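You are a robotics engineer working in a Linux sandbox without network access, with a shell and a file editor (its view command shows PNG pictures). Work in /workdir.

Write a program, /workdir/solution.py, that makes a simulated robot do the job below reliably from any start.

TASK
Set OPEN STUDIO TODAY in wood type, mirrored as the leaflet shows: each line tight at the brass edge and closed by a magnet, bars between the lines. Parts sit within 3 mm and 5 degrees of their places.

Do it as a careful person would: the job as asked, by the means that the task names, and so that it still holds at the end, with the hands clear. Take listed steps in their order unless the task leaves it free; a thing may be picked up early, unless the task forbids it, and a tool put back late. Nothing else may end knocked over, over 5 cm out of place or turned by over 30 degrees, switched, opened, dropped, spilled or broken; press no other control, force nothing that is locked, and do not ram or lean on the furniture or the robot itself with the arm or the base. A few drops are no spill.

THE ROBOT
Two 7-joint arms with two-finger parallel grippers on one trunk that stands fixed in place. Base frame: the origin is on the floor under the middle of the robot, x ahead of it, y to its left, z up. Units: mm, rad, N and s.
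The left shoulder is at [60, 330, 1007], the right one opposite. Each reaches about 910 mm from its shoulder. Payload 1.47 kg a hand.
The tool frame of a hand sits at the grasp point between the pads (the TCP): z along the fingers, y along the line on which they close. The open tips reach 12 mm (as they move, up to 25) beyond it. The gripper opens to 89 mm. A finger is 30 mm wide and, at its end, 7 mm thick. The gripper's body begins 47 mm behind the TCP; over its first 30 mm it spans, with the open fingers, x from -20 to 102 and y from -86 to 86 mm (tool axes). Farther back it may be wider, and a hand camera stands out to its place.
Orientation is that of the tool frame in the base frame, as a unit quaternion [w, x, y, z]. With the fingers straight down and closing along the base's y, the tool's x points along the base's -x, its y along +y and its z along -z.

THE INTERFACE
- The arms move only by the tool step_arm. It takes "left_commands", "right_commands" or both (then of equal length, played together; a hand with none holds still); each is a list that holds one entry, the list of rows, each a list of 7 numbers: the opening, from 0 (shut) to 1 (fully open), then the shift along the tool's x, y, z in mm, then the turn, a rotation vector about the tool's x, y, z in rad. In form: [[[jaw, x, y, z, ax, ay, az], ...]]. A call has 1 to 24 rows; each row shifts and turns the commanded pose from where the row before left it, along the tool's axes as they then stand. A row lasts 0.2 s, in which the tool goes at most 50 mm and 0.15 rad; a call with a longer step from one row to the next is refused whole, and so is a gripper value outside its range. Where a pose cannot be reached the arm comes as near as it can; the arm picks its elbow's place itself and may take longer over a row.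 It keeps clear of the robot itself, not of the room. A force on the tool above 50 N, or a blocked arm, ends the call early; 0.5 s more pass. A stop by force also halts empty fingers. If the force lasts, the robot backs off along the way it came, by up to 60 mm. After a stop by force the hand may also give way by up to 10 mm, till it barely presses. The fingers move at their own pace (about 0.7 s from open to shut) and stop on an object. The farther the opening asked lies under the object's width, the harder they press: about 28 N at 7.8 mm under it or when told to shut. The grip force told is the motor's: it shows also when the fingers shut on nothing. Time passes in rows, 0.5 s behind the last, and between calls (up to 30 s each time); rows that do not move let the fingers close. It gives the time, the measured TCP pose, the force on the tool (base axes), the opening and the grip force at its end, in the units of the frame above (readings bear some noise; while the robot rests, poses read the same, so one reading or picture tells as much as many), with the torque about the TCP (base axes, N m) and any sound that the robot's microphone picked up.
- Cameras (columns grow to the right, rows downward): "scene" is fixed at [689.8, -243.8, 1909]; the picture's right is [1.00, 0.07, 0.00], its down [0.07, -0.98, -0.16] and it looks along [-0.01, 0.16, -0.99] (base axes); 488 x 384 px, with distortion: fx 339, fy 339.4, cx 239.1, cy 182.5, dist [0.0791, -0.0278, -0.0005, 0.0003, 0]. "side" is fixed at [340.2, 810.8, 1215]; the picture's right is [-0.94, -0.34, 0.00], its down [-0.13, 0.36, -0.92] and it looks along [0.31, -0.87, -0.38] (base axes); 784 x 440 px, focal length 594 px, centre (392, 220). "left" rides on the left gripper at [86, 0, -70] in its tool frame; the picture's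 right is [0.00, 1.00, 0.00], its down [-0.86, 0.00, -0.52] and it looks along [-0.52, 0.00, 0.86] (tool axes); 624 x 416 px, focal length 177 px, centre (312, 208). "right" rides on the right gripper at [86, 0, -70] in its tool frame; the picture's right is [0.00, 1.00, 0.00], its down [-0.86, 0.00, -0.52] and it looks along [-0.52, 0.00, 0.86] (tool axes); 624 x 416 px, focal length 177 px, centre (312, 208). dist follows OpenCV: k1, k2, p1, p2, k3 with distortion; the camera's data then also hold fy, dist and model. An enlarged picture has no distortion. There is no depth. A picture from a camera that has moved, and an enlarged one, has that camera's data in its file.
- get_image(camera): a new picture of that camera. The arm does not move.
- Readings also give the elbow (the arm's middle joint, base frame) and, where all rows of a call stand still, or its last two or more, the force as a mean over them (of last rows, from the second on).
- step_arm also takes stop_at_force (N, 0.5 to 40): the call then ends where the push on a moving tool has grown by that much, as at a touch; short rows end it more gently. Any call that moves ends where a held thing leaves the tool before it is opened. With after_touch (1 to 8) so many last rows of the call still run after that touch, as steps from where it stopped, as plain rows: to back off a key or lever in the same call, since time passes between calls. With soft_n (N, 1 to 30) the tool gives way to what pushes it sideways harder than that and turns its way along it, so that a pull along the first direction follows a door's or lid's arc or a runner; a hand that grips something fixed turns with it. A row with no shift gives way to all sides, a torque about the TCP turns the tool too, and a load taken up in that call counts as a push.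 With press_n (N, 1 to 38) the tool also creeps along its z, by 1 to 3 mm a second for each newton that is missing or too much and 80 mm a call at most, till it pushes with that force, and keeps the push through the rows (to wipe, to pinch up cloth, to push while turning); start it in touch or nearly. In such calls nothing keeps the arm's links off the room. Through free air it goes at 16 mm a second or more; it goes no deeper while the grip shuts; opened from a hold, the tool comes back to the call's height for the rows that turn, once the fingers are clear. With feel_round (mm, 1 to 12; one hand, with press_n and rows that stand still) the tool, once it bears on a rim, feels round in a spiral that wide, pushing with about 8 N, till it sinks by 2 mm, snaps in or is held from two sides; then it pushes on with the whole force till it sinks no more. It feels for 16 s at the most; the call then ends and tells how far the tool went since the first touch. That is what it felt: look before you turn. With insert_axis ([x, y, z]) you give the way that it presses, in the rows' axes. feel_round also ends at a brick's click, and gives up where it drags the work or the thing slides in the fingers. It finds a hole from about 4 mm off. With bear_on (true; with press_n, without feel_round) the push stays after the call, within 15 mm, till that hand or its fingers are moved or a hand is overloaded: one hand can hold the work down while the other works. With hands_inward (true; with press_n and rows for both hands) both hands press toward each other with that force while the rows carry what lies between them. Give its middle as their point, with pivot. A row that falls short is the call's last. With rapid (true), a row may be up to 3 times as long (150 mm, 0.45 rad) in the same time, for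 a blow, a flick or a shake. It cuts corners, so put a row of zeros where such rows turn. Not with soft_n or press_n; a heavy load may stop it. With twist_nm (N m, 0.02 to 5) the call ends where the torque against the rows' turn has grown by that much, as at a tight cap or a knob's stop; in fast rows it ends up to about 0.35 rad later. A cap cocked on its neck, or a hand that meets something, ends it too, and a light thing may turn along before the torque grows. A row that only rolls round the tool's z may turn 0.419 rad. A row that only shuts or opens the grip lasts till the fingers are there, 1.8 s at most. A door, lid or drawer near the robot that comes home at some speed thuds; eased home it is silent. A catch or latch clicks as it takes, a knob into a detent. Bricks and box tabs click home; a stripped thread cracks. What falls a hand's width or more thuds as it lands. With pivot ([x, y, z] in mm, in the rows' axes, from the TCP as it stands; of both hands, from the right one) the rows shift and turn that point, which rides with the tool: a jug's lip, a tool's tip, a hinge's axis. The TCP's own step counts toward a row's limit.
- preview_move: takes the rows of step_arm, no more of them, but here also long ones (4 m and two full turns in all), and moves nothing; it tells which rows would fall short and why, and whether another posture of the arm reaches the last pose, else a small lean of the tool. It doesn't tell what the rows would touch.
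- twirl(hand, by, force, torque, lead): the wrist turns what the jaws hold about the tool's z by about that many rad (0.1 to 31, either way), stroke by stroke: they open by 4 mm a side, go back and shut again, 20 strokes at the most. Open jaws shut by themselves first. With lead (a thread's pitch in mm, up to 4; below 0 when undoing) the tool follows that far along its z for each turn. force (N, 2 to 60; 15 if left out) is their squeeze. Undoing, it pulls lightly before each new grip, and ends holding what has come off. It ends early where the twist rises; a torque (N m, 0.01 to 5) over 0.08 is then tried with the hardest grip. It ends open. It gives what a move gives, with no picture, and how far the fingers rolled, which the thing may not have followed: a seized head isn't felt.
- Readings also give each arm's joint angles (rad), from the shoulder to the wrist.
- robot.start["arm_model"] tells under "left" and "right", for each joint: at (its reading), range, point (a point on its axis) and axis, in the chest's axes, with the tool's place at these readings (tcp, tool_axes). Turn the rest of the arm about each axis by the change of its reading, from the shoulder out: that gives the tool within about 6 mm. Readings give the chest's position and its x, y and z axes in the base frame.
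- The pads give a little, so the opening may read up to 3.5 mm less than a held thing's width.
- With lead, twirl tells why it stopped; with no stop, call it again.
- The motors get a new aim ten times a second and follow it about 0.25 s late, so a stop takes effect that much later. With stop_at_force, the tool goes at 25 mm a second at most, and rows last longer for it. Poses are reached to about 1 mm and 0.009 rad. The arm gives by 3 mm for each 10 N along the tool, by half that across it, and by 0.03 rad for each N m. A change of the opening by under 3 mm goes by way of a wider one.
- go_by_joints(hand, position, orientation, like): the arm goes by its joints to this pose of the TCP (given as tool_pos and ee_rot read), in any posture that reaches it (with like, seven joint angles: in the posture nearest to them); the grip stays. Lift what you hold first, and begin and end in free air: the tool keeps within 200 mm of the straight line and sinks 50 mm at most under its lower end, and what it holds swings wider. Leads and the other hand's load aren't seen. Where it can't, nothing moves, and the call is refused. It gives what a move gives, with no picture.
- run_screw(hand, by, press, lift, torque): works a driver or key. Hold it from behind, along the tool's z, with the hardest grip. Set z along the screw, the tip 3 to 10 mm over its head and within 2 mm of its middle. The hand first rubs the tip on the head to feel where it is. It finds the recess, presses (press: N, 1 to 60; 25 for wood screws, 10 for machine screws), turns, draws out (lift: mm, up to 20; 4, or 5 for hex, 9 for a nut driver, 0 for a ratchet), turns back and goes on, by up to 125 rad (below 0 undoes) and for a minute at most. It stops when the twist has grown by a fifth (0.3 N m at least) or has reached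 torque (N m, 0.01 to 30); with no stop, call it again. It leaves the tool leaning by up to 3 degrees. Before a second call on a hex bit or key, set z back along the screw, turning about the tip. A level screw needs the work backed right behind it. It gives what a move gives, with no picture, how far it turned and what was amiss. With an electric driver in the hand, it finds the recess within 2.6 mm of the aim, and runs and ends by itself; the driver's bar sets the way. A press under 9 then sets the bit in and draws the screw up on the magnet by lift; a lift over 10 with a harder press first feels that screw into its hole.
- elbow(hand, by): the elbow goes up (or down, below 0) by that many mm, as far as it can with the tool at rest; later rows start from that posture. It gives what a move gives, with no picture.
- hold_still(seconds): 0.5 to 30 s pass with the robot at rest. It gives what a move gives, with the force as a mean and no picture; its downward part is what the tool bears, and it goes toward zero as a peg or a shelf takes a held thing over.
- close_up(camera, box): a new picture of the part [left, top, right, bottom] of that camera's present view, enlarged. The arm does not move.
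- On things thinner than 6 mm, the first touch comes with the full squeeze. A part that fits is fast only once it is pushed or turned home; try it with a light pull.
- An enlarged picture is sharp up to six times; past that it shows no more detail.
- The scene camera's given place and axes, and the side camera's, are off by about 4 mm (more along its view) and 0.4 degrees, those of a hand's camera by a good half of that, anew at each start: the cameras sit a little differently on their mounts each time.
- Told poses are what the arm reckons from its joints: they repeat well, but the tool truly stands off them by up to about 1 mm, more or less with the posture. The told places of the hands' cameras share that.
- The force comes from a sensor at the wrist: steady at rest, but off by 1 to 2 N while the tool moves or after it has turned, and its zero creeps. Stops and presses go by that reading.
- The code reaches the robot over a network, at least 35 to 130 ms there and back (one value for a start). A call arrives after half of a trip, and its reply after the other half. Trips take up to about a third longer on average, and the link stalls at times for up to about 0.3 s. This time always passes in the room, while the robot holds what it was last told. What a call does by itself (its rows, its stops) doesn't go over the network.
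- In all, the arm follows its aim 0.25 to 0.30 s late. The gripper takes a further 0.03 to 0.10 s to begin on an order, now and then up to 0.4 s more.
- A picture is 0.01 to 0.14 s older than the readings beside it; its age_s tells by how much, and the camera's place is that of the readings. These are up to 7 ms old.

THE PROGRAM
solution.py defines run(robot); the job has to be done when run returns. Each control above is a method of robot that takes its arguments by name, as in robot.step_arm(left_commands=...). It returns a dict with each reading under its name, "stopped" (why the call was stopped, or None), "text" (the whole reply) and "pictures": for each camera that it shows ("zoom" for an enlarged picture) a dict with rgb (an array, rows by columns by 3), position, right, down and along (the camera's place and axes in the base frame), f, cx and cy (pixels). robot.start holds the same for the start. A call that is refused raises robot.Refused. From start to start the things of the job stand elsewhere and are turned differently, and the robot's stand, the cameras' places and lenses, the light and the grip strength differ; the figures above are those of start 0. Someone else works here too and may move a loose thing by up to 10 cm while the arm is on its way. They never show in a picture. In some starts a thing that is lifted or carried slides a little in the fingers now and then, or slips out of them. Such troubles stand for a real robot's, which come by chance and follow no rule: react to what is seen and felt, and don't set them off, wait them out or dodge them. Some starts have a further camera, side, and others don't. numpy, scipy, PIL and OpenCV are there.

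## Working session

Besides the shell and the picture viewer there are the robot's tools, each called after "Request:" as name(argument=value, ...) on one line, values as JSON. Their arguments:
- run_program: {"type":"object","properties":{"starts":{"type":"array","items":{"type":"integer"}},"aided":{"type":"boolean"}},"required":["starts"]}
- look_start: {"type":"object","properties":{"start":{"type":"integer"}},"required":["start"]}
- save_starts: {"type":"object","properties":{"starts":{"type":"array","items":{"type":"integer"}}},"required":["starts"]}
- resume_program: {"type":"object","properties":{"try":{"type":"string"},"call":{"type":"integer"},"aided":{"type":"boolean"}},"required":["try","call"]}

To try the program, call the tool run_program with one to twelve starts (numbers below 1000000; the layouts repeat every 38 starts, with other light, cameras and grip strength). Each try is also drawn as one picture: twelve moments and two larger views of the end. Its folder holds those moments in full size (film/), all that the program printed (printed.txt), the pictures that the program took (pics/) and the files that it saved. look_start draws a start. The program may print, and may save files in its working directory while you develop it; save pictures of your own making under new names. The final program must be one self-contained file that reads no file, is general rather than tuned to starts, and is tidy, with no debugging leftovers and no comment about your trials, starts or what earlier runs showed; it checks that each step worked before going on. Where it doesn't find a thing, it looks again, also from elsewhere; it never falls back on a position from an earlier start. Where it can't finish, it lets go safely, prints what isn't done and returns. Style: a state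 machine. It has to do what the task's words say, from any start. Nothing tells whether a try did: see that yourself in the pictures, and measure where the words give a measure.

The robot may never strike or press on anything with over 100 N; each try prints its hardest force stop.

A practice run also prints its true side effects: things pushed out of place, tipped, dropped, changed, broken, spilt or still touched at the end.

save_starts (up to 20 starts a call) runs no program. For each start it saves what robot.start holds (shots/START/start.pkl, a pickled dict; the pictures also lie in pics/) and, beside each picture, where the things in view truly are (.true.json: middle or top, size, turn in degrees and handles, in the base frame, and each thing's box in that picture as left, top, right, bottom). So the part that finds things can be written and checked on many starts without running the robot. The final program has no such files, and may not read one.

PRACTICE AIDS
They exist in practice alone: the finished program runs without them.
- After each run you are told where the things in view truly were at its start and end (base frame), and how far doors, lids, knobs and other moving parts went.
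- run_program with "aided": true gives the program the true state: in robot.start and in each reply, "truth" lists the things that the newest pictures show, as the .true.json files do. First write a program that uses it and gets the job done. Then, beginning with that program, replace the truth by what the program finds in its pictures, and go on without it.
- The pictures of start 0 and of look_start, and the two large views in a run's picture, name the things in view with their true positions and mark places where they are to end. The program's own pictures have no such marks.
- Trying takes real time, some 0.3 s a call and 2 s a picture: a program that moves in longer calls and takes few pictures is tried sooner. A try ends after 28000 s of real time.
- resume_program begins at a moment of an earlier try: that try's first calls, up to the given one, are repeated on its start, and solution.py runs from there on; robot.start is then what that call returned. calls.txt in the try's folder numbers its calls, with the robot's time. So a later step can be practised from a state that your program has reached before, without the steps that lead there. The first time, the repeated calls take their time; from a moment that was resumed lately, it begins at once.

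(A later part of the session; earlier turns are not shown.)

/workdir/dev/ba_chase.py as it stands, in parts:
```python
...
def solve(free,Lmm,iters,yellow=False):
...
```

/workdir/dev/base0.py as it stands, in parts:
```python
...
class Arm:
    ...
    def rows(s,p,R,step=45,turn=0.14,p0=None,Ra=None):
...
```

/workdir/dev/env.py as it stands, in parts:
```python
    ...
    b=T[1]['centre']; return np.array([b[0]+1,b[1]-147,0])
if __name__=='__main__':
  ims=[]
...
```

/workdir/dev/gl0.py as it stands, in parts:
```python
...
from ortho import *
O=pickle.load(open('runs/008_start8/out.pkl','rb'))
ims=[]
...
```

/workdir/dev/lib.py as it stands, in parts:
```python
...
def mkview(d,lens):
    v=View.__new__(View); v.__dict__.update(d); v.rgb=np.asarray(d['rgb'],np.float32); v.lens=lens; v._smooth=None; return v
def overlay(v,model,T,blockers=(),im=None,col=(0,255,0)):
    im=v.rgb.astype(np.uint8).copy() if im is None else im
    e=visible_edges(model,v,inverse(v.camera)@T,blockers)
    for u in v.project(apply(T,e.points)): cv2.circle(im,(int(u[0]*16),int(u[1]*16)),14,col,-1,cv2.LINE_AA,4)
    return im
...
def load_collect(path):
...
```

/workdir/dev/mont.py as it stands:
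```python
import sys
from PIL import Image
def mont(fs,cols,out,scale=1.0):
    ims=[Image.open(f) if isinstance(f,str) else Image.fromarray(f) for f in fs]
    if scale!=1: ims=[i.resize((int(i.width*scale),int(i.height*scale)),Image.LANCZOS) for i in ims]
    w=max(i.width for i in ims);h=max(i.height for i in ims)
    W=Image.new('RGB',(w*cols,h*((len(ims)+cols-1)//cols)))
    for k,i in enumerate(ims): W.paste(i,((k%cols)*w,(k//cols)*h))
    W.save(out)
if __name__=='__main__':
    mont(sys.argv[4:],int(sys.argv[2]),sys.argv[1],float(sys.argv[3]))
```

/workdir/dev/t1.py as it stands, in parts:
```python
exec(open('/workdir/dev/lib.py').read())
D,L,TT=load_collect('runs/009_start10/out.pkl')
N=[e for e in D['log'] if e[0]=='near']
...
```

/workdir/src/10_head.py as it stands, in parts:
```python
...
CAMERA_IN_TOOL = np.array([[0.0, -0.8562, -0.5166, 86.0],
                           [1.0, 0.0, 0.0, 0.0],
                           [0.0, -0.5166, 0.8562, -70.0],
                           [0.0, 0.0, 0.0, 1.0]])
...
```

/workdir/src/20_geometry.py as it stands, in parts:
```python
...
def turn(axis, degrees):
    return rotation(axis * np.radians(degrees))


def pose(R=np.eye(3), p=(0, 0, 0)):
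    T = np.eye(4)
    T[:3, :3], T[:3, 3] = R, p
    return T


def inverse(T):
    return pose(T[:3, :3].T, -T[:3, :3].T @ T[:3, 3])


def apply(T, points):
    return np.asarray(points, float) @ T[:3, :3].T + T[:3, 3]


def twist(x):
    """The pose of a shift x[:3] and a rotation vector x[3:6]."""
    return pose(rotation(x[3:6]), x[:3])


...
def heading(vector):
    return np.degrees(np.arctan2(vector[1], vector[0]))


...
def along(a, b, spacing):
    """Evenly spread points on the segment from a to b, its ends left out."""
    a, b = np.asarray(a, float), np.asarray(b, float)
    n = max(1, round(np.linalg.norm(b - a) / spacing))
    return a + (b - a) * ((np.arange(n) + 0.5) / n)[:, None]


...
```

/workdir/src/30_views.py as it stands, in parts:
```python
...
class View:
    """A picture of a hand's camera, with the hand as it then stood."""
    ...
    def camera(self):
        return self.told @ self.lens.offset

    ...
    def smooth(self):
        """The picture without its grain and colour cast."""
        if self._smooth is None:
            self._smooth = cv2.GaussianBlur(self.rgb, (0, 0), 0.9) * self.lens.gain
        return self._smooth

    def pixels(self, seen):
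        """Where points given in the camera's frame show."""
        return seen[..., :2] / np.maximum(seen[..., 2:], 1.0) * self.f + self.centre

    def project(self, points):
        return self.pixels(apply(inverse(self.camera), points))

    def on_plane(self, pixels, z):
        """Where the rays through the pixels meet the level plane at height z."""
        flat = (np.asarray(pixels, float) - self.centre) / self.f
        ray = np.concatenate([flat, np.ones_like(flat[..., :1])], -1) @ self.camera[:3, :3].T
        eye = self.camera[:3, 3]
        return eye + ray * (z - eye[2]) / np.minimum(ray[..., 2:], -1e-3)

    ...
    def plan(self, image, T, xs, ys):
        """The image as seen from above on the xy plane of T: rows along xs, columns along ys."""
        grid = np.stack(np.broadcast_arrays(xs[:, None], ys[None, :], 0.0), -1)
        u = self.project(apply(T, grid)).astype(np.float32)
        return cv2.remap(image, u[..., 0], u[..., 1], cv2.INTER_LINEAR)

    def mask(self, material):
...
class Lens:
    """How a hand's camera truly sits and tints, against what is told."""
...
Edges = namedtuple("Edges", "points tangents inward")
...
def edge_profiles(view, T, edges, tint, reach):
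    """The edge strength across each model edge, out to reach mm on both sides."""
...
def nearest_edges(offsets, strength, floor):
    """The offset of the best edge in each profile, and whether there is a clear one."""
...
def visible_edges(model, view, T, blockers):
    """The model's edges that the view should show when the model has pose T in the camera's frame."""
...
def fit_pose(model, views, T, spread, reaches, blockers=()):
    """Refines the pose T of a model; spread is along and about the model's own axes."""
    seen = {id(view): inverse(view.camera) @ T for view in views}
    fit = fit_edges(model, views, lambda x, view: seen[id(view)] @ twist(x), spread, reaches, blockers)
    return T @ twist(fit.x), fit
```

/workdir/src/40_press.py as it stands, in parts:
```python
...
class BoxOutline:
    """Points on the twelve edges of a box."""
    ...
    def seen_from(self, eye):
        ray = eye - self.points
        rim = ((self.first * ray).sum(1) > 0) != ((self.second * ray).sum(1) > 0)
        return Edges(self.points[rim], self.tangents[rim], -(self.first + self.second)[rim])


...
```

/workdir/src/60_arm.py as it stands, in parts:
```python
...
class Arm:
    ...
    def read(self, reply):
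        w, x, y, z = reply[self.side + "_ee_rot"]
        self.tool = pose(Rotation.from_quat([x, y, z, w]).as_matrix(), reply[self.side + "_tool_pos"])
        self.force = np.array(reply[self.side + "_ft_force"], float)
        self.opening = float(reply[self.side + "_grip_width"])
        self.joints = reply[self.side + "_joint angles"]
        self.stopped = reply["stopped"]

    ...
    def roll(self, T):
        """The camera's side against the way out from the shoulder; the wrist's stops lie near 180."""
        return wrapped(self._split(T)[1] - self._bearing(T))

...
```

View /workdir/pics/a.png

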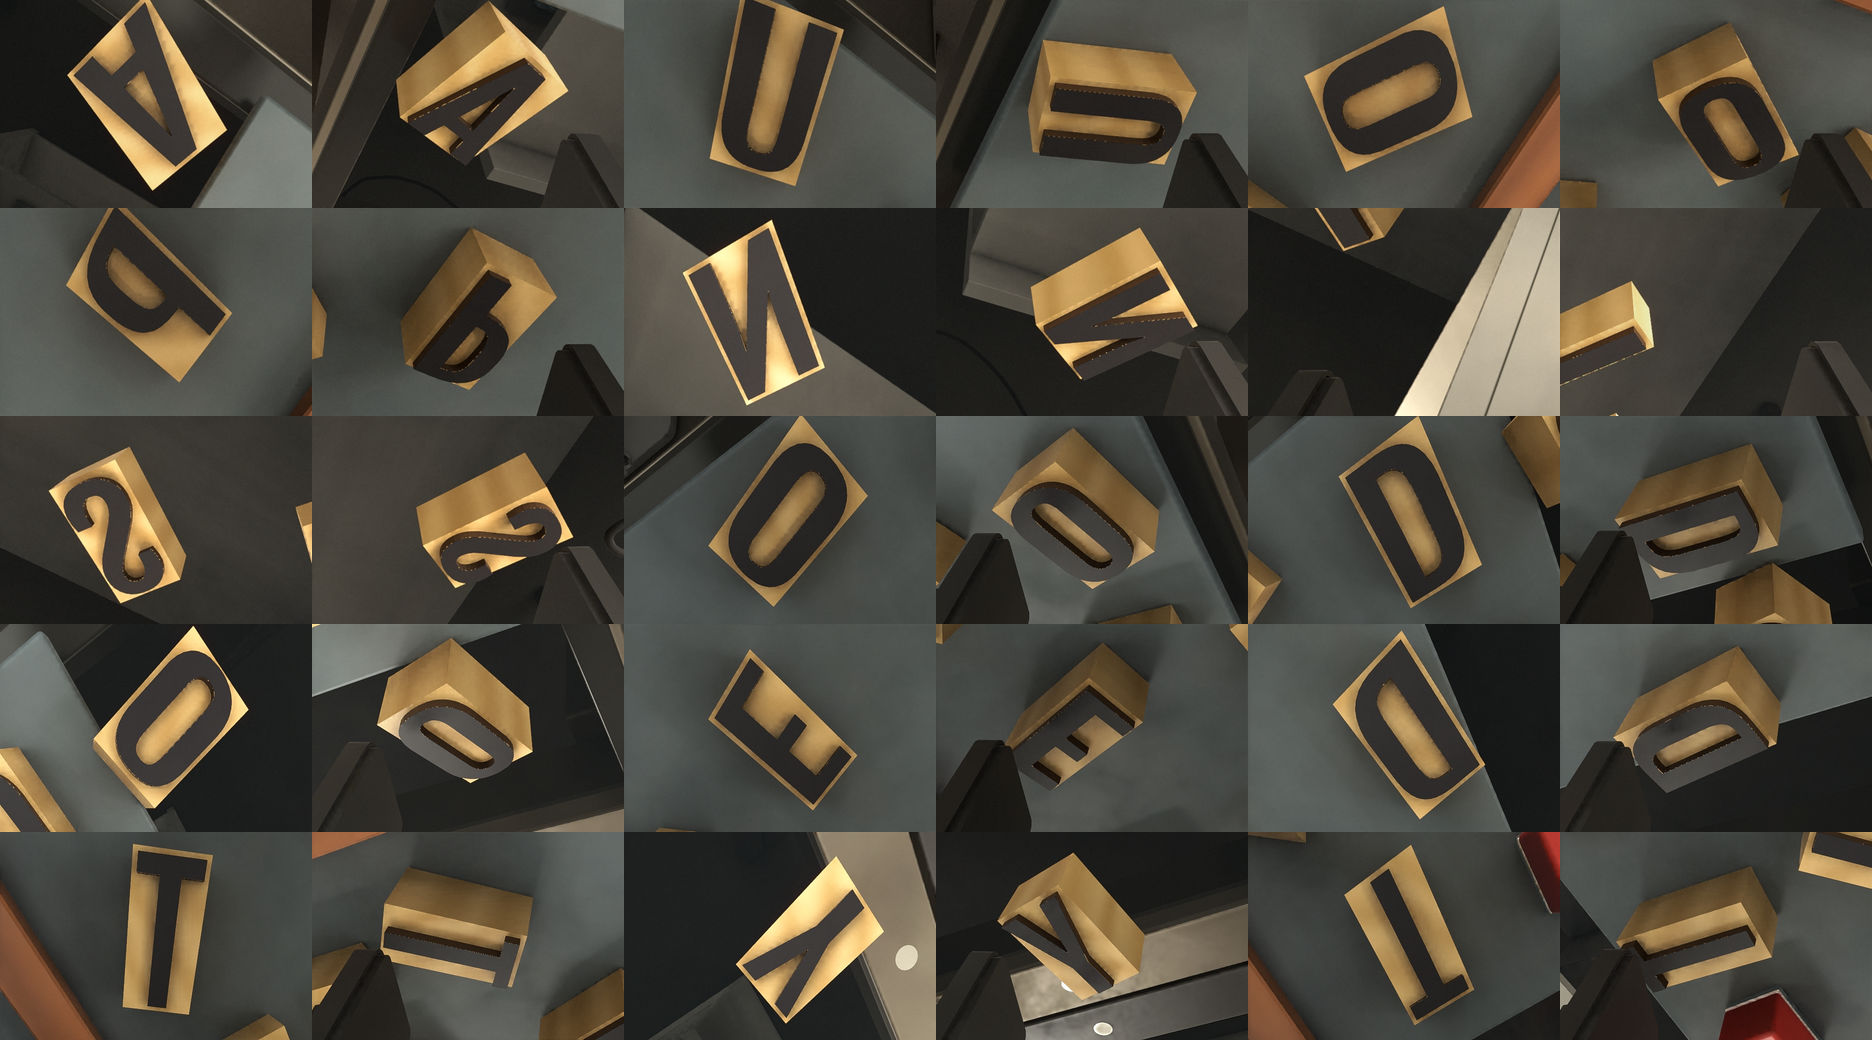

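```bash
cd /workdir; cat > dev/glyphs.py <<'E'
exec(open('/workdir/dev/lib.py').read())
from scipy.optimize import least_squares
from scipy.ndimage import gaussian_filter1d
D,L,TT=load_collect('runs/009_start10/out.pkl')
for s in L:   # z gauge: floor at 762
    dz=TT[s][2,3]-762; L[s].offset=inverse(CAMERA_IN_TOOL)@pose(p=(0,0,dz))@CAMERA_IN_TOOL@L[s].offset
N=[e for e in D['log'] if e[0]=='near']
names='AUOPNISODOEDTYT'; sup=[750,758,758,758,750,750,750,758,758,0,758,758,758,750,758]
W0=dict(A=29,U=27,O=26,P=23,N=28,I=13,S=22,D=25,E=20,T=21,Y=27)
class Box:
    tint,edge_floor=(1,0,-.75),5
    def __init__(s,w,top=8.5,l=40): s.o=BoxOutline((-w/2,-l/2,-11.5),(w/2,l/2,top),1.)
    def edges(s,v,T): return s.o.seen_from(inverse(T)[:3,3])
out={}; ims=[]
for k,(nm,z0) in enumerate(zip(names,sup)):
    if not z0: continue
    e=N[2*k]; v=mkview(e[2],L[e[1]]); v2=mkview(N[2*k+1][2],L[e[1]])
    if nm=='I':
        S=[x for x in D['log'] if x[0]=='survey' and x[1]=='right'][5]; v=mkview(S[2],L['right'])
    m=cv2.morphologyEx(v.mask('wood').astype(np.uint8),cv2.MORPH_CLOSE,np.ones((9,9)))
    n,lab,st,ce=cv2.connectedComponentsWithStats(m); i=1+st[1:,4].argmax()
    P=v.on_plane(np.argwhere(lab==i)[:,::-1],z0+20); (cx,cy),(a,b),ang=cv2.minAreaRect(P[:,:2].astype(np.float32))
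    if a>b: ang+=90
    T=pose(turn(Z,ang),(cx,cy,z0+11.5)); w=W0[nm]
    if nm=='I': T=pose(turn(Z,140),(681,-68,761.5))
    if nm=='S': T=pose(turn(Z,-37),(705,-135,761.5))
    V=[v] if nm=='I' else [v,v2]
    T,f=fit_pose(Box(w),[v],T,(5,5,0,0,0,.2),(4,3,2,1))
    T,f=fit_pose(Box(w),V,T,(5,5,2,0,0,.2),(2,1.5,1,.6))
    # free sizes from the top view alone
    def res(x,views):
        b=Box(w); r=[]
        for vv,(ed,u,nrm,sc,off,ok) in zip(views,M):
            Q=ed.points*[x[3]/w,x[4]/40,1]; Q[:,2]=np.where(Q[:,2]>8.4,x[5],Q[:,2])
            uu=vv.project(apply(T@twist([x[0],x[1],x[6],0,0,x[2]]),Q)); r.append((((uu-u)*nrm).sum(1)-off)[ok]/sc[ok])
        return np.concatenate(r+[[(x[4]-40)*.3,x[6]*.05,(x[5]-8.5)*.05]])
    M=[]
    for vv in V:
        Tc=inverse(vv.camera)@T; ed=visible_edges(Box(w),vv,Tc,()); u,nrm,sc,offs,stn=edge_profiles(vv,Tc,ed,Box.tint,1.2); off,ok=nearest_edges(offs,stn,8); M.append((ed,u,nrm,sc,off,ok))
    x=least_squares(res,[0,0,0,w,40,8.5,0],args=(V,),loss='cauchy',f_scale=.08).x
    T=T@twist([x[0],x[1],x[6],0,0,x[2]]); wf=x[3]*40/x[4]
    print(nm,'w %.2f l %.2f wnorm %.2f shoulder %.2f z %.2f'%(x[3],x[4],wf,x[5],T[2,3]-z0),T[:3,3],round(heading(T[:3,0]),1))
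    out.setdefault(nm,[]).append((v,v2,T,wf))
pickle.dump([(nm,dict(rgb=v.rgb,f=v.f,centre=v.centre,told=v.camera,tool=v.tool,opening=v.opening),dict(rgb=v2.rgb,f=v2.f,centre=v2.centre,told=v2.camera,tool=v2.tool,opening=v2.opening),T,w) for nm in out for v,v2,T,w in out[nm]],open('dev/gl.pkl','wb'))
E
python3 dev/glyphs.py
```

```text
left [-0.832  1.684  2.24 ] [-1.367  1.873 -1.024] [525.472 -55.538 763.516] -0.016 0.88 3784 [0.997 0.98  1.024]
    [-0.042  0.075  0.324] -0.031 0.92
    [0.022 0.084 0.267] 0.0 0.86
    [ 0.088 -0.136 -0.093] -0.003 0.94
    [-0.093 -0.107  0.114] 0.01 0.83
    [-0.061  0.022 -0.263] -0.041 0.84
right [0.192 1.442 5.863] [ 2.01   0.496 -2.242] [527.242 -55.651 765.504] 0.035 0.75 3833 [0.975 0.975 1.055]
    [0.074 0.051 0.409] -0.056 0.79
    [-0.052 -0.007  0.14 ] 0.014 0.71
    [ 0.018  0.147 -0.486] -0.004 0.78
    [-0.007  0.109  0.318] 0.007 0.77
    [-0.23  -0.103 -0.027] 0.039 0.75
A w 29.30 l 40.34 wnorm 29.05 shoulder 8.17 z 11.13 [ 436.394 -447.248  761.133] 158.0
U w 26.96 l 39.73 wnorm 27.14 shoulder 7.92 z 12.42 [ 437.679 -326.734  770.416] 103.4
O w 26.19 l 40.23 wnorm 26.04 shoulder 8.01 z 11.44 [ 476.439 -254.408  769.443] 51.6
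P w 23.23 l 40.27 wnorm 23.07 shoulder 8.24 z 10.76 [ 537.851 -274.568  768.764] 172.2
N w 28.20 l 40.14 wnorm 28.10 shoulder 8.28 z 11.63 [ 610.223 -502.991  761.627] 144.9
I w 13.20 l 38.76 wnorm 13.62 shoulder 8.89 z 14.34 [678.702 -71.798 764.34 ] 140.1
S w 21.82 l 39.41 wnorm 22.15 shoulder 9.41 z 12.48 [ 704.663 -134.965  762.48 ] -36.5
O w 26.09 l 40.05 wnorm 26.06 shoulder 8.12 z 11.56 [438.979 194.261 769.56 ] 17.6
D w 29.89 l 40.00 wnorm 29.89 shoulder 8.50 z 11.66 [461.646 303.814 769.663] 92.8
E w 19.61 l 41.32 wnorm 18.98 shoulder 7.45 z 14.90 [511.19  194.676 772.904] 111.3
D w 24.57 l 40.53 wnorm 24.25 shoulder 8.44 z 13.79 [534.645 285.82  771.792] 98.9
T w 20.99 l 39.88 wnorm 21.05 shoulder 7.95 z 12.17 [536.562 136.536 770.171] 53.4
Y w 39.51 l 39.66 wnorm 39.85 shoulder 9.66 z 11.44 [595.487 384.721 761.437] 11.7
T w 20.84 l 40.47 wnorm 20.60 shoulder 7.73 z 13.29 [597.573 146.849 771.291] 90.0
```

```bash
cd /workdir; cat > dev/glyphs.py <<'E'
exec(open('/workdir/dev/lib.py').read())
from scipy.optimize import least_squares
from scipy.ndimage import gaussian_filter1d
import io,contextlib
with contextlib.redirect_stdout(io.StringIO()): D,L,TT=load_collect('runs/009_start10/out.pkl')
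for s in L:
    dz=TT[s][2,3]-762; L[s].offset=inverse(CAMERA_IN_TOOL)@pose(p=(0,0,dz))@CAMERA_IN_TOOL@L[s].offset
N=[e for e in D['log'] if e[0]=='near']
# index, letter, x, y, z0, yaw
J=[(0,'A',436.4,-447.2,750,158),(1,'U',437.7,-326.7,758,103.4),(2,'O',476.4,-254.4,758,-128.4),(3,'P',537.8,-274.5,758,172.2),(4,'N',610.2,-503,750,-35),(6,'S',704.7,-135,750,-36.5),(8,'D',454,266,758,-90),(10,'E',511.5,195,758,-69),(12,'T',536.6,136.5,758,53.4),(13,'Y',None,None,750,0)]
W0=dict(A=29,U=27,O=26,P=23,N=28,I=13,S=22,D=25,E=20,T=21,Y=27)
SH=8.3
class Box:
    tint,edge_floor=(1,0,-.75),5
    def __init__(s,w): s.o=BoxOutline((-w/2,-20,-11.5),(w/2,20,SH),1.)
    def edges(s,v,T): return s.o.seen_from(inverse(T)[:3,3])
ims=[]; G={}
for k,nm,x,y,z0,yaw in J:
    e=N[2*k]; v=mkview(e[2],L[e[1]]); w=W0[nm]
    if nm=='Y':
        c=v.on_plane(np.array([[2*(737-624),2*(964-832)],[2*(836-624),2*(856-832)],[2*(883-624),2*(931-832)],[2*(786-624),2*(1022-832)]]),z0+20)
        x,y=c.mean(0)[:2]; yaw=heading(c[0]-c[1])-90; print('Y',np.linalg.norm(c[1]-c[2]),np.linalg.norm(c[0]-c[1]))
    T=pose(turn(Z,yaw),(x,y,z0+11.5))
    T,f=fit_pose(Box(w),[v],T,(5,5,0,0,0,.2),(3,2,1)); T,f=fit_pose(Box(w),[v],T,(5,5,3,0,0,.2),(1,.7,.5))
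    Tc=inverse(v.camera)@T; ed=visible_edges(Box(w),v,Tc,()); u,nrm,sc,offs,stn=edge_profiles(v,Tc,ed,Box.tint,1.2); off,ok=nearest_edges(offs,stn,8)
    side=np.abs(ed.tangents[:,1])>.9
    dw=-2*np.median((off/sc)[ok&side]); dl=-2*np.median((off/sc)[ok&~side])
    if nm=='A' and apply(T,[0,0,0]) is not None: pass
    res=.05; xs=np.arange(-17,17,res); ys=np.arange(-22,22,res)
    E=v.smooth@np.float32([1,0,-.75])
    top=T@pose(p=(0,0,11.5)); pl=v.plan(E,top,xs,ys)
    big=cv2.dilate(pl,np.ones((17,17))); ink=np.percentile(pl[170:510,100:780],15)
    dark=(pl<ink+np.maximum(.5*(big-ink),20)).astype(np.uint8)
    dark=cv2.morphologyEx(dark,cv2.MORPH_CLOSE,np.ones((5,5)))
    # keep to the block's face
    eye=inverse(T)@v.camera[:,3]; kk=(eye[2]-11.5)/(eye[2]-SH)
    lo=eye[:2]+kk*(np.array([-w/2+.35,-19.65])-eye[:2]); hi=eye[:2]+kk*(np.array([w/2-.35,19.65])-eye[:2])
    dark[(xs<lo[0])|(xs>hi[0])]=0; dark[:,(ys<lo[1])|(ys>hi[1])]=0
    dark=cv2.morphologyEx(dark,cv2.MORPH_OPEN,np.ones((9,9)))
    cs,h=cv2.findContours(dark,cv2.RETR_CCOMP,cv2.CHAIN_APPROX_NONE); polys=[]
    for c in cs:
        if cv2.contourArea(c)<1500: continue
        p=np.c_[xs[c[:,0,1]],ys[c[:,0,0]]]; s=gaussian_filter1d(p,5,axis=0,mode='wrap'); t=np.roll(s,-2,0)-np.roll(s,2,0); n=t[:,::-1]*[1,-1]; n/=np.linalg.norm(n,axis=1)[:,None]+1e-9
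        q=((s+.3*n-[xs[0],ys[0]])/res).astype(int)
        if dark[q[:,0],q[:,1]].mean()>.5: n=-n
        facing=((eye[:2]-s)*n).sum(1)>0
        p2=np.where(facing[:,None],eye[:2]+(p-eye[:2])/kk,p)
        p2=gaussian_filter1d(p2,2,axis=0,mode='wrap')
        a=cv2.approxPolyDP((p2*100).astype(np.int32),13,True)[:,0]/100
        polys.append(a)
    G[nm]=polys; allp=np.vstack(polys)
    print(nm,'dw %.2f dl %.2f z %.2f'%(dw,dl,T[2,3]-z0),'n',[len(p) for p in polys],allp.min(0),allp.max(0),eye[:3])
    im=v.plan(v.rgb,top,xs[::2],ys[::2]).transpose(1,0,2)[::-1].astype(np.uint8).copy()
    for p in polys: cv2.polylines(im,[np.c_[(p[:,0]+17)*10,439-(p[:,1]+22)*10].astype(np.int32)],True,(0,255,0),1)
    ims.append(im)
mont(ims,5,'pics/a.png'); pickle.dump(G,open('dev/G0.pkl','wb'))
E
python3 dev/glyphs.py
```

```text
A dw 0.05 dl -0.04 z 12.25 n [14, 12] [-12.64 -18.24] [12.77 18.3 ] [  0.658  -2.056 138.27 ]
U dw 0.03 dl -0.02 z 11.84 n [46] [-12.98 -18.29] [11.85 19.37] [  2.129  -0.807 130.583]
O dw 0.03 dl -0.02 z 11.96 n [30, 27] [-11.39 -18.34] [11.35 18.29] [ -3.251  -2.745 130.67 ]
P dw 0.04 dl -0.03 z 11.79 n [30, 21] [ -9.84 -18.23] [11.   19.31] [ -1.004  -2.44  130.542]
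N dw 0.03 dl -0.01 z 12.43 n [36] [-12.34 -18.3 ] [12.29 18.2 ] [ -6.943   0.259 138.109]
S dw 0.02 dl -0.00 z 12.11 n [138] [ -9.74 -18.53] [ 8.94 18.04] [-52.195 -30.108 138.626]
D dw 0.03 dl -0.03 z 11.66 n [21, 24] [-10.89 -18.39] [10.9 18.3] [  3.263  -2.206 133.286]
E dw 0.04 dl -0.04 z 11.65 n [32] [ -8.39 -18.34] [ 8.4  18.29] [ -0.484  -4.58  133.387]
T dw 0.04 dl -0.04 z 11.49 n [17] [ -8.99 -18.29] [ 8.91 18.35] [ -3.763   1.67  133.956]
Y 23.745799632681802 39.604170172715044
Y dw -0.00 dl -0.00 z 11.65 n [22, 8] [-12.59 -18.34] [11.68 19.53] [  9.308   5.525 141.489]
```

View /workdir/pics/a.png

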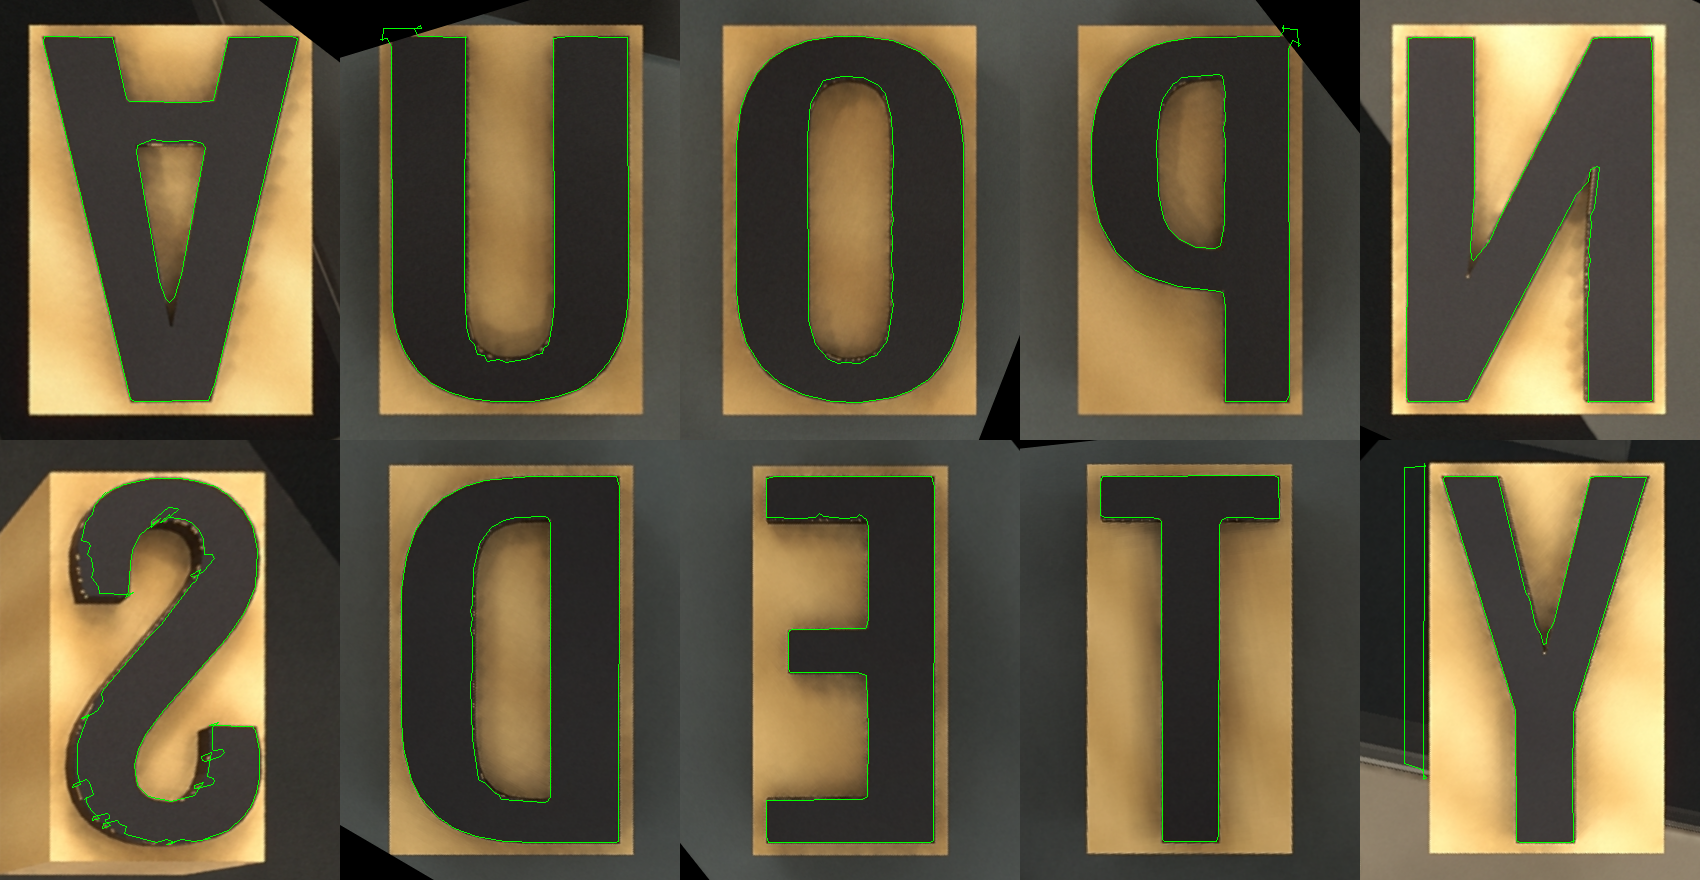

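```bash
cd /workdir; cat > src/45_parts.py <<'E'


# --------------------------------------------------------------------------- the parts

class Kind:
    """The shape and looks of one kind of part: a box, with a raised letter on it if it is type."""

    edge_floor = 4.0

    def __init__(self, name, size, material, tint, outlines=()):
        self.name, self.size, self.material, self.tint = name, np.array(size, float), material, tint
        self.low, self.high = -self.size / 2, self.size / 2
        self.outlines = [np.reshape(outline, (-1, 2)).astype(float) for outline in outlines]
        self.body_low, self.body_high = self.low + [0, 0, FOOT.get(name, 0.0)], self.high.copy()
        self.reversible = name in ("bar", "magnet", "O", "I")
        if self.outlines:
            self.body_high[2] -= RELIEF
            sides = [(a, b) for outline in self.outlines for a, b in zip(outline, np.roll(outline, -1, 0))]
            points = [along(a, b, 1.3) for a, b in sides]
            tangents = np.vstack([np.tile((b - a) / np.linalg.norm(b - a), (len(p), 1))
                                  for (a, b), p in zip(sides, points)])
            self.ink = Edges(*(np.pad(array, ((0, 0), (0, 1)))
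                               for array in (np.vstack(points), tangents, tangents[:, ::-1] * [1, -1])))
        self.body = BoxOutline(self.body_low, self.body_high, *((4.0, 1.0) if name == "bar" else (1.3,)))

    def box(self, T):
        return T, self.low, self.high

    def corners(self, T):
        return apply(T, corners(self.low, self.high))

    def outline(self, view, T):
        """The outline in pixels of the part's body at pose T in the camera's frame."""
        return cv2.convexHull(view.pixels(apply(T, self.body.corners)).astype(np.float32))[:, 0]

    def draw(self, view, T, canvas, origin=(0, 0), scale=1.0):
        """Paints 1 where the part shows its material and 2 where it shows ink."""
        def fixed(u):
            return np.round(((u - origin + 0.5) * scale - 0.5) * 16).astype(np.int32)

        cv2.fillConvexPoly(canvas, fixed(self.outline(view, T)), 1, shift=4)
        if self.outlines and inverse(T)[2, 3] > self.body_high[2]:
            for z in np.linspace(self.body_high[2], self.high[2], 3):
                shapes = [view.pixels(apply(T, np.c_[o, np.full(len(o), z)])) for o in self.outlines]
                cv2.fillPoly(canvas, [fixed(shape) for shape in shapes], 2, shift=4)
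        return canvas

    def edges(self, view, T):
        eye = inverse(T)[:3, 3]
        edges = self.body.seen_from(eye)
        if not self.outlines or eye[2] <= self.body_high[2]:
            return edges
        ink = self.ink.points.copy()
        facing = ((eye - ink) * self.ink.inward).sum(1) > 0
        ink[:, 2] = np.where(facing, self.body_high[2], self.high[2])
        edges = Edges(*map(np.vstack, zip(edges, (ink, self.ink.tangents, self.ink.inward))))
        canvas = self.draw(view, T, np.zeros(view.rgb.shape[:2], np.uint8))
        seen = apply(T, edges.points)
        u = view.pixels(seen)
        tangent = view.pixels(seen + 0.1 * edges.tangents @ T[:3, :3].T) - u
        normal = tangent[:, ::-1] * [1, -1] / np.maximum(np.linalg.norm(tangent, axis=1), 1e-9)[:, None]
        inward = view.pixels(seen + 0.1 * edges.inward @ T[:3, :3].T) - u
        normal *= np.sign((normal * inward).sum(1))[:, None] * max(2.0, 0.45 * view.f / T[2, 3])
        inside, outside = (np.clip(np.round(u + s * normal), 0, np.array(canvas.shape[::-1]) - 1).astype(int)
                           for s in (1, -1))
        keep = (canvas[inside[:, 1], inside[:, 0]] == 1) & (canvas[outside[:, 1], outside[:, 0]] != 1)
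        return Edges(*(array[keep] for array in edges))


LETTERS = {name: Kind(name, (width, 40, 23), "wood", (1.0, 0.0, -0.75), outlines)
           for name, (width, *outlines) in TYPE.items()}
MAGNET = Kind("magnet", (24, 36, 22), "red", (1.0, -1.0, 0.0))
BAR = Kind("bar", (18, 199, 12), "brown", (1.0, -0.4, -0.6))
E
cat > dev/glyphs2.py <<'E'
import pickle,numpy as np,cv2,sys
G=pickle.load(open('dev/G0.pkl','rb'))
W=dict(O=26,P=23,E=20,N=28,S=22,T=21,U=27,D=25,I=13,A=29,Y=24)
H=18.3
def arc(pts): return np.array(pts,float)
def px(pts,cx,cy): p=np.array(pts,float); return np.c_[(p[:,0]-cx)/10,(cy-p[:,1])/10]
def clean(p,w,eps=.16):
    p=np.clip(p,[-w/2+1.6,-H],[w/2-1.6,H]); return cv2.approxPolyDP((p*100).astype(np.int32),eps*100,True)[:,0]/100
def sym(q): # quarter from top to side
    q=arc(q); return np.vstack([q,(q*[1,-1])[::-1],q*[-1,-1],(q*[-1,1])[::-1]])
P={}
P['O']=[sym([(2,18.2),(5.7,17.2),(8.5,15.2),(10.3,12.3),(11.3,7.5)]),sym([(1.2,14.2),(3.1,13.1),(4.1,10)])]
P['P']=[px([(1289,37),(1200,37),(1160,42),(1125,60),(1102,92),(1091,135),(1095,195),(1113,245),(1143,274),(1180,286),(1224,291),(1224,402),(1289,402)],1190,219.5),px([(1223,75),(1190,77),(1170,90),(1159,120),(1158,185),(1168,225),(1190,244),(1223,248)],1190,219.5)]
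P['E']=[arc([(-8.4,H),(8.4,H),(8.4,-H),(-8.4,-H),(-8.4,-14),(1.8,-14),(1.8,-1.4),(-6.2,-1.4),(-6.2,3),(1.8,3),(1.8,14.1),(-8.4,14.1)])]
P['N']=[px([(1407,37),(1474,37),(1475,190),(1468,277),(1593,37),(1653,37),(1653,402),(1588,402),(1588,260),(1595,166),(1469,402),(1407,402)],1530,219.5)]
P['T']=[arc([(-8.95,H),(8.95,H),(8.95,14.1),(2.9,14.1),(2.9,-H),(-2.9,-H),(-2.9,14.1),(-8.95,14.1)])]
h=arc([(11.85,H),(11.8,-8),(10.6,-12.6),(8.4,-15.6),(5.3,-17.4),(1.8,-18.2)]); i=arc([(1.3,-14),(3.3,-12.7),(4.3,-9.5),(4.3,H)])
P['U']=[np.vstack([h,(h*[-1,1])[::-1],(i*[-1,1])[::-1],i])]
h=arc([(10.9,H),(1,H),(-3.2,17.5),(-6.7,15.6),(-9.3,12.3),(-10.8,7)]); i=arc([(4,14.2),(0.3,14.1),(-2.2,12.8),(-3.5,9)])
P['D']=[np.vstack([h,(h*[1,-1])[::-1]]),np.vstack([i,(i*[1,-1])[::-1]])]
P['I']=[arc([(-3.6,H),(3.6,H),(3.6,-H),(-3.6,-H)])]
P['A']=[arc([(-12.7,-H),(-5.7,-H),(-4.3,-11.9),(4.3,-11.9),(5.7,-H),(12.7,-H),(4,H),(-4,H)]),arc([(-3.4,-7.7),(3.4,-7.7),(0,10.5)])]
P['Y']=[px([(1442,476),(1499,476),(1545,652),(1591,476),(1648,476),(1574,712),(1574,842),(1516,842),(1516,712)],1545,659)]
P['S']=[px([(88,594),(82,545),(90,511),(112,490),(145,479),(185,478),(222,489),(247,514),(259,556),(254,602),(229,642),(160,714),(139,745),(135,773),(146,794),(170,802),(196,796),(211,776),(213,726),(256,726),(261,772),(254,805),(231,829),(192,842),(150,842),(113,830),(89,803),(80,765),(87,724),(112,686),(187,600),(205,570),(204,541),(189,523),(166,517),(143,527),(132,553),(129,594)],170,660)]
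def area(p): return (p[:,0]*np.roll(p[:,1],-1)-p[:,1]*np.roll(p[:,0],-1)).sum()
def write(P,relief):
    s='\n# The type: each block\'s width and the outlines of its raised, mirrored letter as x, y, x, y, ...\n'
    s+='RELIEF = %.1f\nFOOT = {"magnet": 1.0}\nTYPE = {\n'%relief
    import textwrap
    for k in W:
        s+='    "%s": (%d,\n'%(k,W[k])
        for j,p in enumerate(P[k]):
            t='('+', '.join(('%.1f'%(v+0)).replace('.0','').replace('-0,','0,') if abs(v)>=.05 else '0' for v in p.ravel())+')'+('),' if j==len(P[k])-1 else ',')
            s+=textwrap.fill(t,118,initial_indent=' '*10,subsequent_indent=' '*11)+'\n'
    open('src/15_type.py','w').write(s+'}\n')
for k in P:
    P[k]=[p if (area(p)>0)==(j==0) else p[::-1] for j,p in enumerate(P[k])]
if __name__=='__main__': write(P,3.0)
E
python3 dev/glyphs2.py; cat > dev/glyphs3.py <<'E'
exec(open('/workdir/dev/lib.py').read())
import glyphs2,io,contextlib
with contextlib.redirect_stdout(io.StringIO()): D,L,TT=load_collect('runs/009_start10/out.pkl')
for s in L:
    dz=TT[s][2,3]-762; L[s].offset=inverse(CAMERA_IN_TOOL)@pose(p=(0,0,dz))@CAMERA_IN_TOOL@L[s].offset
N=[e for e in D['log'] if e[0]=='near']
J=[(0,'A',436.4,-447.2,750,-22),(1,'U',437.7,-326.7,758,103.4),(2,'O',476.4,-254.4,758,-128.4),(3,'P',537.8,-274.5,758,172.2),(4,'N',610.2,-503,750,-35),(5,'I',681,-68,750,140),(6,'S',704.7,-135,750,-36.5),(7,'O',439,194.3,758,17.6),(8,'D',454,266,758,-90),(10,'E',511.5,195,758,-69),(12,'T',536.6,136.5,758,53.4),(14,'T',597.6,147,758,-90),(13,'Y',None,None,750,0)]
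obs=[]
for k,nm,x,y,z0,yaw in J:
    for j in (0,1):
        e=N[2*k+j]; v=mkview(e[2],L[e[1]])
        if nm=='Y' and j==0:
            c=v.on_plane(np.array([[2*(737-624),2*(964-832)],[2*(836-624),2*(856-832)],[2*(883-624),2*(931-832)],[2*(786-624),2*(1022-832)]]),z0+20); x,y=c.mean(0)[:2]; yaw=heading(c[0]-c[1])-90
        obs.append([nm,v,pose(turn(Z,yaw),(x,y,z0+11.5))])
S=[x for x in D['log'] if x[0]=='survey' and x[1]=='right'][5]; obs.append(['I',mkview(S[2],L['right']),pose(turn(Z,140),(681,-68,761.5))])
for path in ('runs/008_start8/out.pkl',):
  for o in pickle.load(open(path,'rb')):
    t=o['tag']
    if isinstance(t,dict) and 'letter' in t['name']:
        class A: tool=pose(o['R'],o['p']); opening=o['w']; lens=Lens()
        obs.append([t['name'][7].upper(),View(o['pic'],A),pose(turn(Z,t['yaw']),t['centre'])])
for (pic,p,R),(nm,c,yaw) in zip([pickle.load(open('runs/005_start2/out.pkl','rb'))[i] for i in (8,9,11)],[('N',(783,-254,762),81),('S',(784,-366,762),138),('I',(721,-443,762),-74)]):
    class A: tool=pose(R,p); opening=89; lens=Lens()
    obs.append([nm,View(pic,A),pose(turn(Z,yaw),c)])
P=glyphs2.P
def kinds(): return {k:Kind(k,(glyphs2.W[k],40,23),'wood',(1,0,-.75),P[k]) for k in P}
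K=kinds()
for o in obs:
    o[2],f=fit_pose(K[o[0]],[o[1]],o[2],(5,5,0,0,0,.1),(6,4,3,2,1.5,1))
    o[2],f=fit_pose(K[o[0]],[o[1]],o[2],(5,5,5,.01,.01,.1),(1.5,1,.7,.5))
for RELIEF in (2.,2.5,3.,3.5):
    K=kinds(); s=[]
    for o in obs:
        T,f=fit_pose(K[o[0]],[o[1]],o[2],(5,5,5,.01,.01,.1),(1,.7,.5))
        Tc=inverse(o[1].camera)@T; ed=visible_edges(K[o[0]],o[1],Tc,()); u,n,sc,offs,st=edge_profiles(o[1],Tc,ed,(1,0,-.75),.8); off,ok=nearest_edges(offs,st,5); s.append(np.mean(np.minimum(np.abs(off/sc)[ok],.4)))
    print(RELIEF,np.mean(s))
RELIEF=3.
for it in range(3):
    K=kinds()
    for k in K:
        V=np.vstack(P[k]); nxt=np.concatenate([np.roll(np.arange(len(p)),-1)+b for p,b in zip(P[k],np.cumsum([0]+[len(p) for p in P[k]]))]); rows=[];rs=[]
        for o in obs:
            if o[0]!=k: continue
            v=o[1]; o[2],f=fit_pose(K[k],[v],o[2],(5,5,5,.01,.01,.1),(1,.7,.5)); o.append(f.support)
            if f.support<.5 and k!='I': continue
            Tc=inverse(v.camera)@o[2]; ed=visible_edges(K[k],v,Tc,()); u,n,sc,offs,st=edge_profiles(v,Tc,ed,(1,0,-.75),1.5 if k=='I' and it==0 else .7); off,ok=nearest_edges(offs,st,5)
            isink=(np.abs(ed.points[:,0])<glyphs2.W[k]/2-.1)&(np.abs(ed.points[:,1])<19.9)
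            g=((v.pixels(apply(Tc,ed.points+.01*ed.inward))-u)*n).sum(1)/.01
            for i in np.flatnonzero(ok&isink):
                q=ed.points[i,:2]; d=V[nxt]-V; t=np.clip(((q-V)*d).sum(1)/(d*d).sum(1),0,1); j=np.linalg.norm(V+t[:,None]*d-q,axis=1).argmin()
                r=np.zeros_like(V); r[j]+=(1-t[j])*ed.inward[i,:2]; r[nxt[j]]+=t[j]*ed.inward[i,:2]; rows.append(r.ravel()); rs.append(off[i]/g[i])
        A_=np.array(rows); b=np.array(rs); dx=np.zeros(A_.shape[1])
        for _ in range(4):
            w=1/(1+((b-A_@dx)/(.15 if _ else 1))**2); dx=np.linalg.solve(A_.T@(A_*w[:,None])+1.0*np.eye(len(dx)),A_.T@(w*b))
        V=V+dx.reshape(-1,2); P[k]=np.split(V,np.cumsum([len(p) for p in P[k]])[:-1])
print([(o[0],round(o[-1],2)) for o in obs])
print(P['I'])
# how well S and N tell their heads
K=kinds()
for o in obs:
    if o[0] in 'SNO':
        T,f=fit_pose(K[o[0]],[o[1]],o[2]@pose(turn(Z,180)),(5,5,5,.01,.01,.1),(1,.7,.5)); print(o[0],round(o[-1],2),round(f.support,2),end='; ')
P['I']=[np.sign(P['I'][0])*np.abs(P['I'][0]).mean(0)]
glyphs2.write(P,3.0)
mont([overlay(o[1],K[o[0]],o[2]) for o in obs if o[0] in 'SINY'][:12],4,'pics/a.png',.7)
E
time python3 dev/glyphs3.py
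```

```text
2.0 0.13073533311488325
2.5 0.09946819910918082
3.0 0.07250386748051248
3.5 0.07307471289121543
[('A', 1.0), ('A', 1.0), ('U', 0.99), ('U', 1.0), ('O', 1.0), ('O', 1.0), ('P', 1.0), ('P', 1.0), ('N', 1.0), ('N', 1.0), ('I', 1.0), ('I', 1.0), ('S', 1.0), ('S', 1.0), ('O', 1.0), ('O', 1.0), ('D', 1.0), ('D', 1.0), ('E', 1.0), ('E', 0.99), ('T', 1.0), ('T', 0.99), ('T', 1.0), ('T', 1.0), ('Y', 1.0), ('Y', 1.0), ('I', 0.97), ('P', 1.0), ('N', 1.0), ('S', 1.0), ('U', 1.0), ('O', 1.0), ('O', 0.99), ('E', 0.98), ('T', 1.0), ('D', 1.0), ('O', 0.99), ('T', 0.99), ('N', 1.0), ('S', 1.0), ('I', 1.0)]
[array([[ -3.742, -18.332],
       [  3.962, -18.315],
       [  3.956,  18.613],
       [ -3.749,  18.613]])]
O 1.0 1.0; O 1.0 1.0; N 1.0 0.99; N 1.0 1.0; S 1.0 1.0; S 1.0 1.0; O 1.0 1.0; O 1.0 1.0; N 1.0 1.0; S 1.0 0.99; O 1.0 1.0; O 0.99 0.99; O 0.99 0.99; N 1.0 1.0; S 1.0 1.0; 
real	0m7.912s
user	0m7.268s
sys	0m0.620s
```

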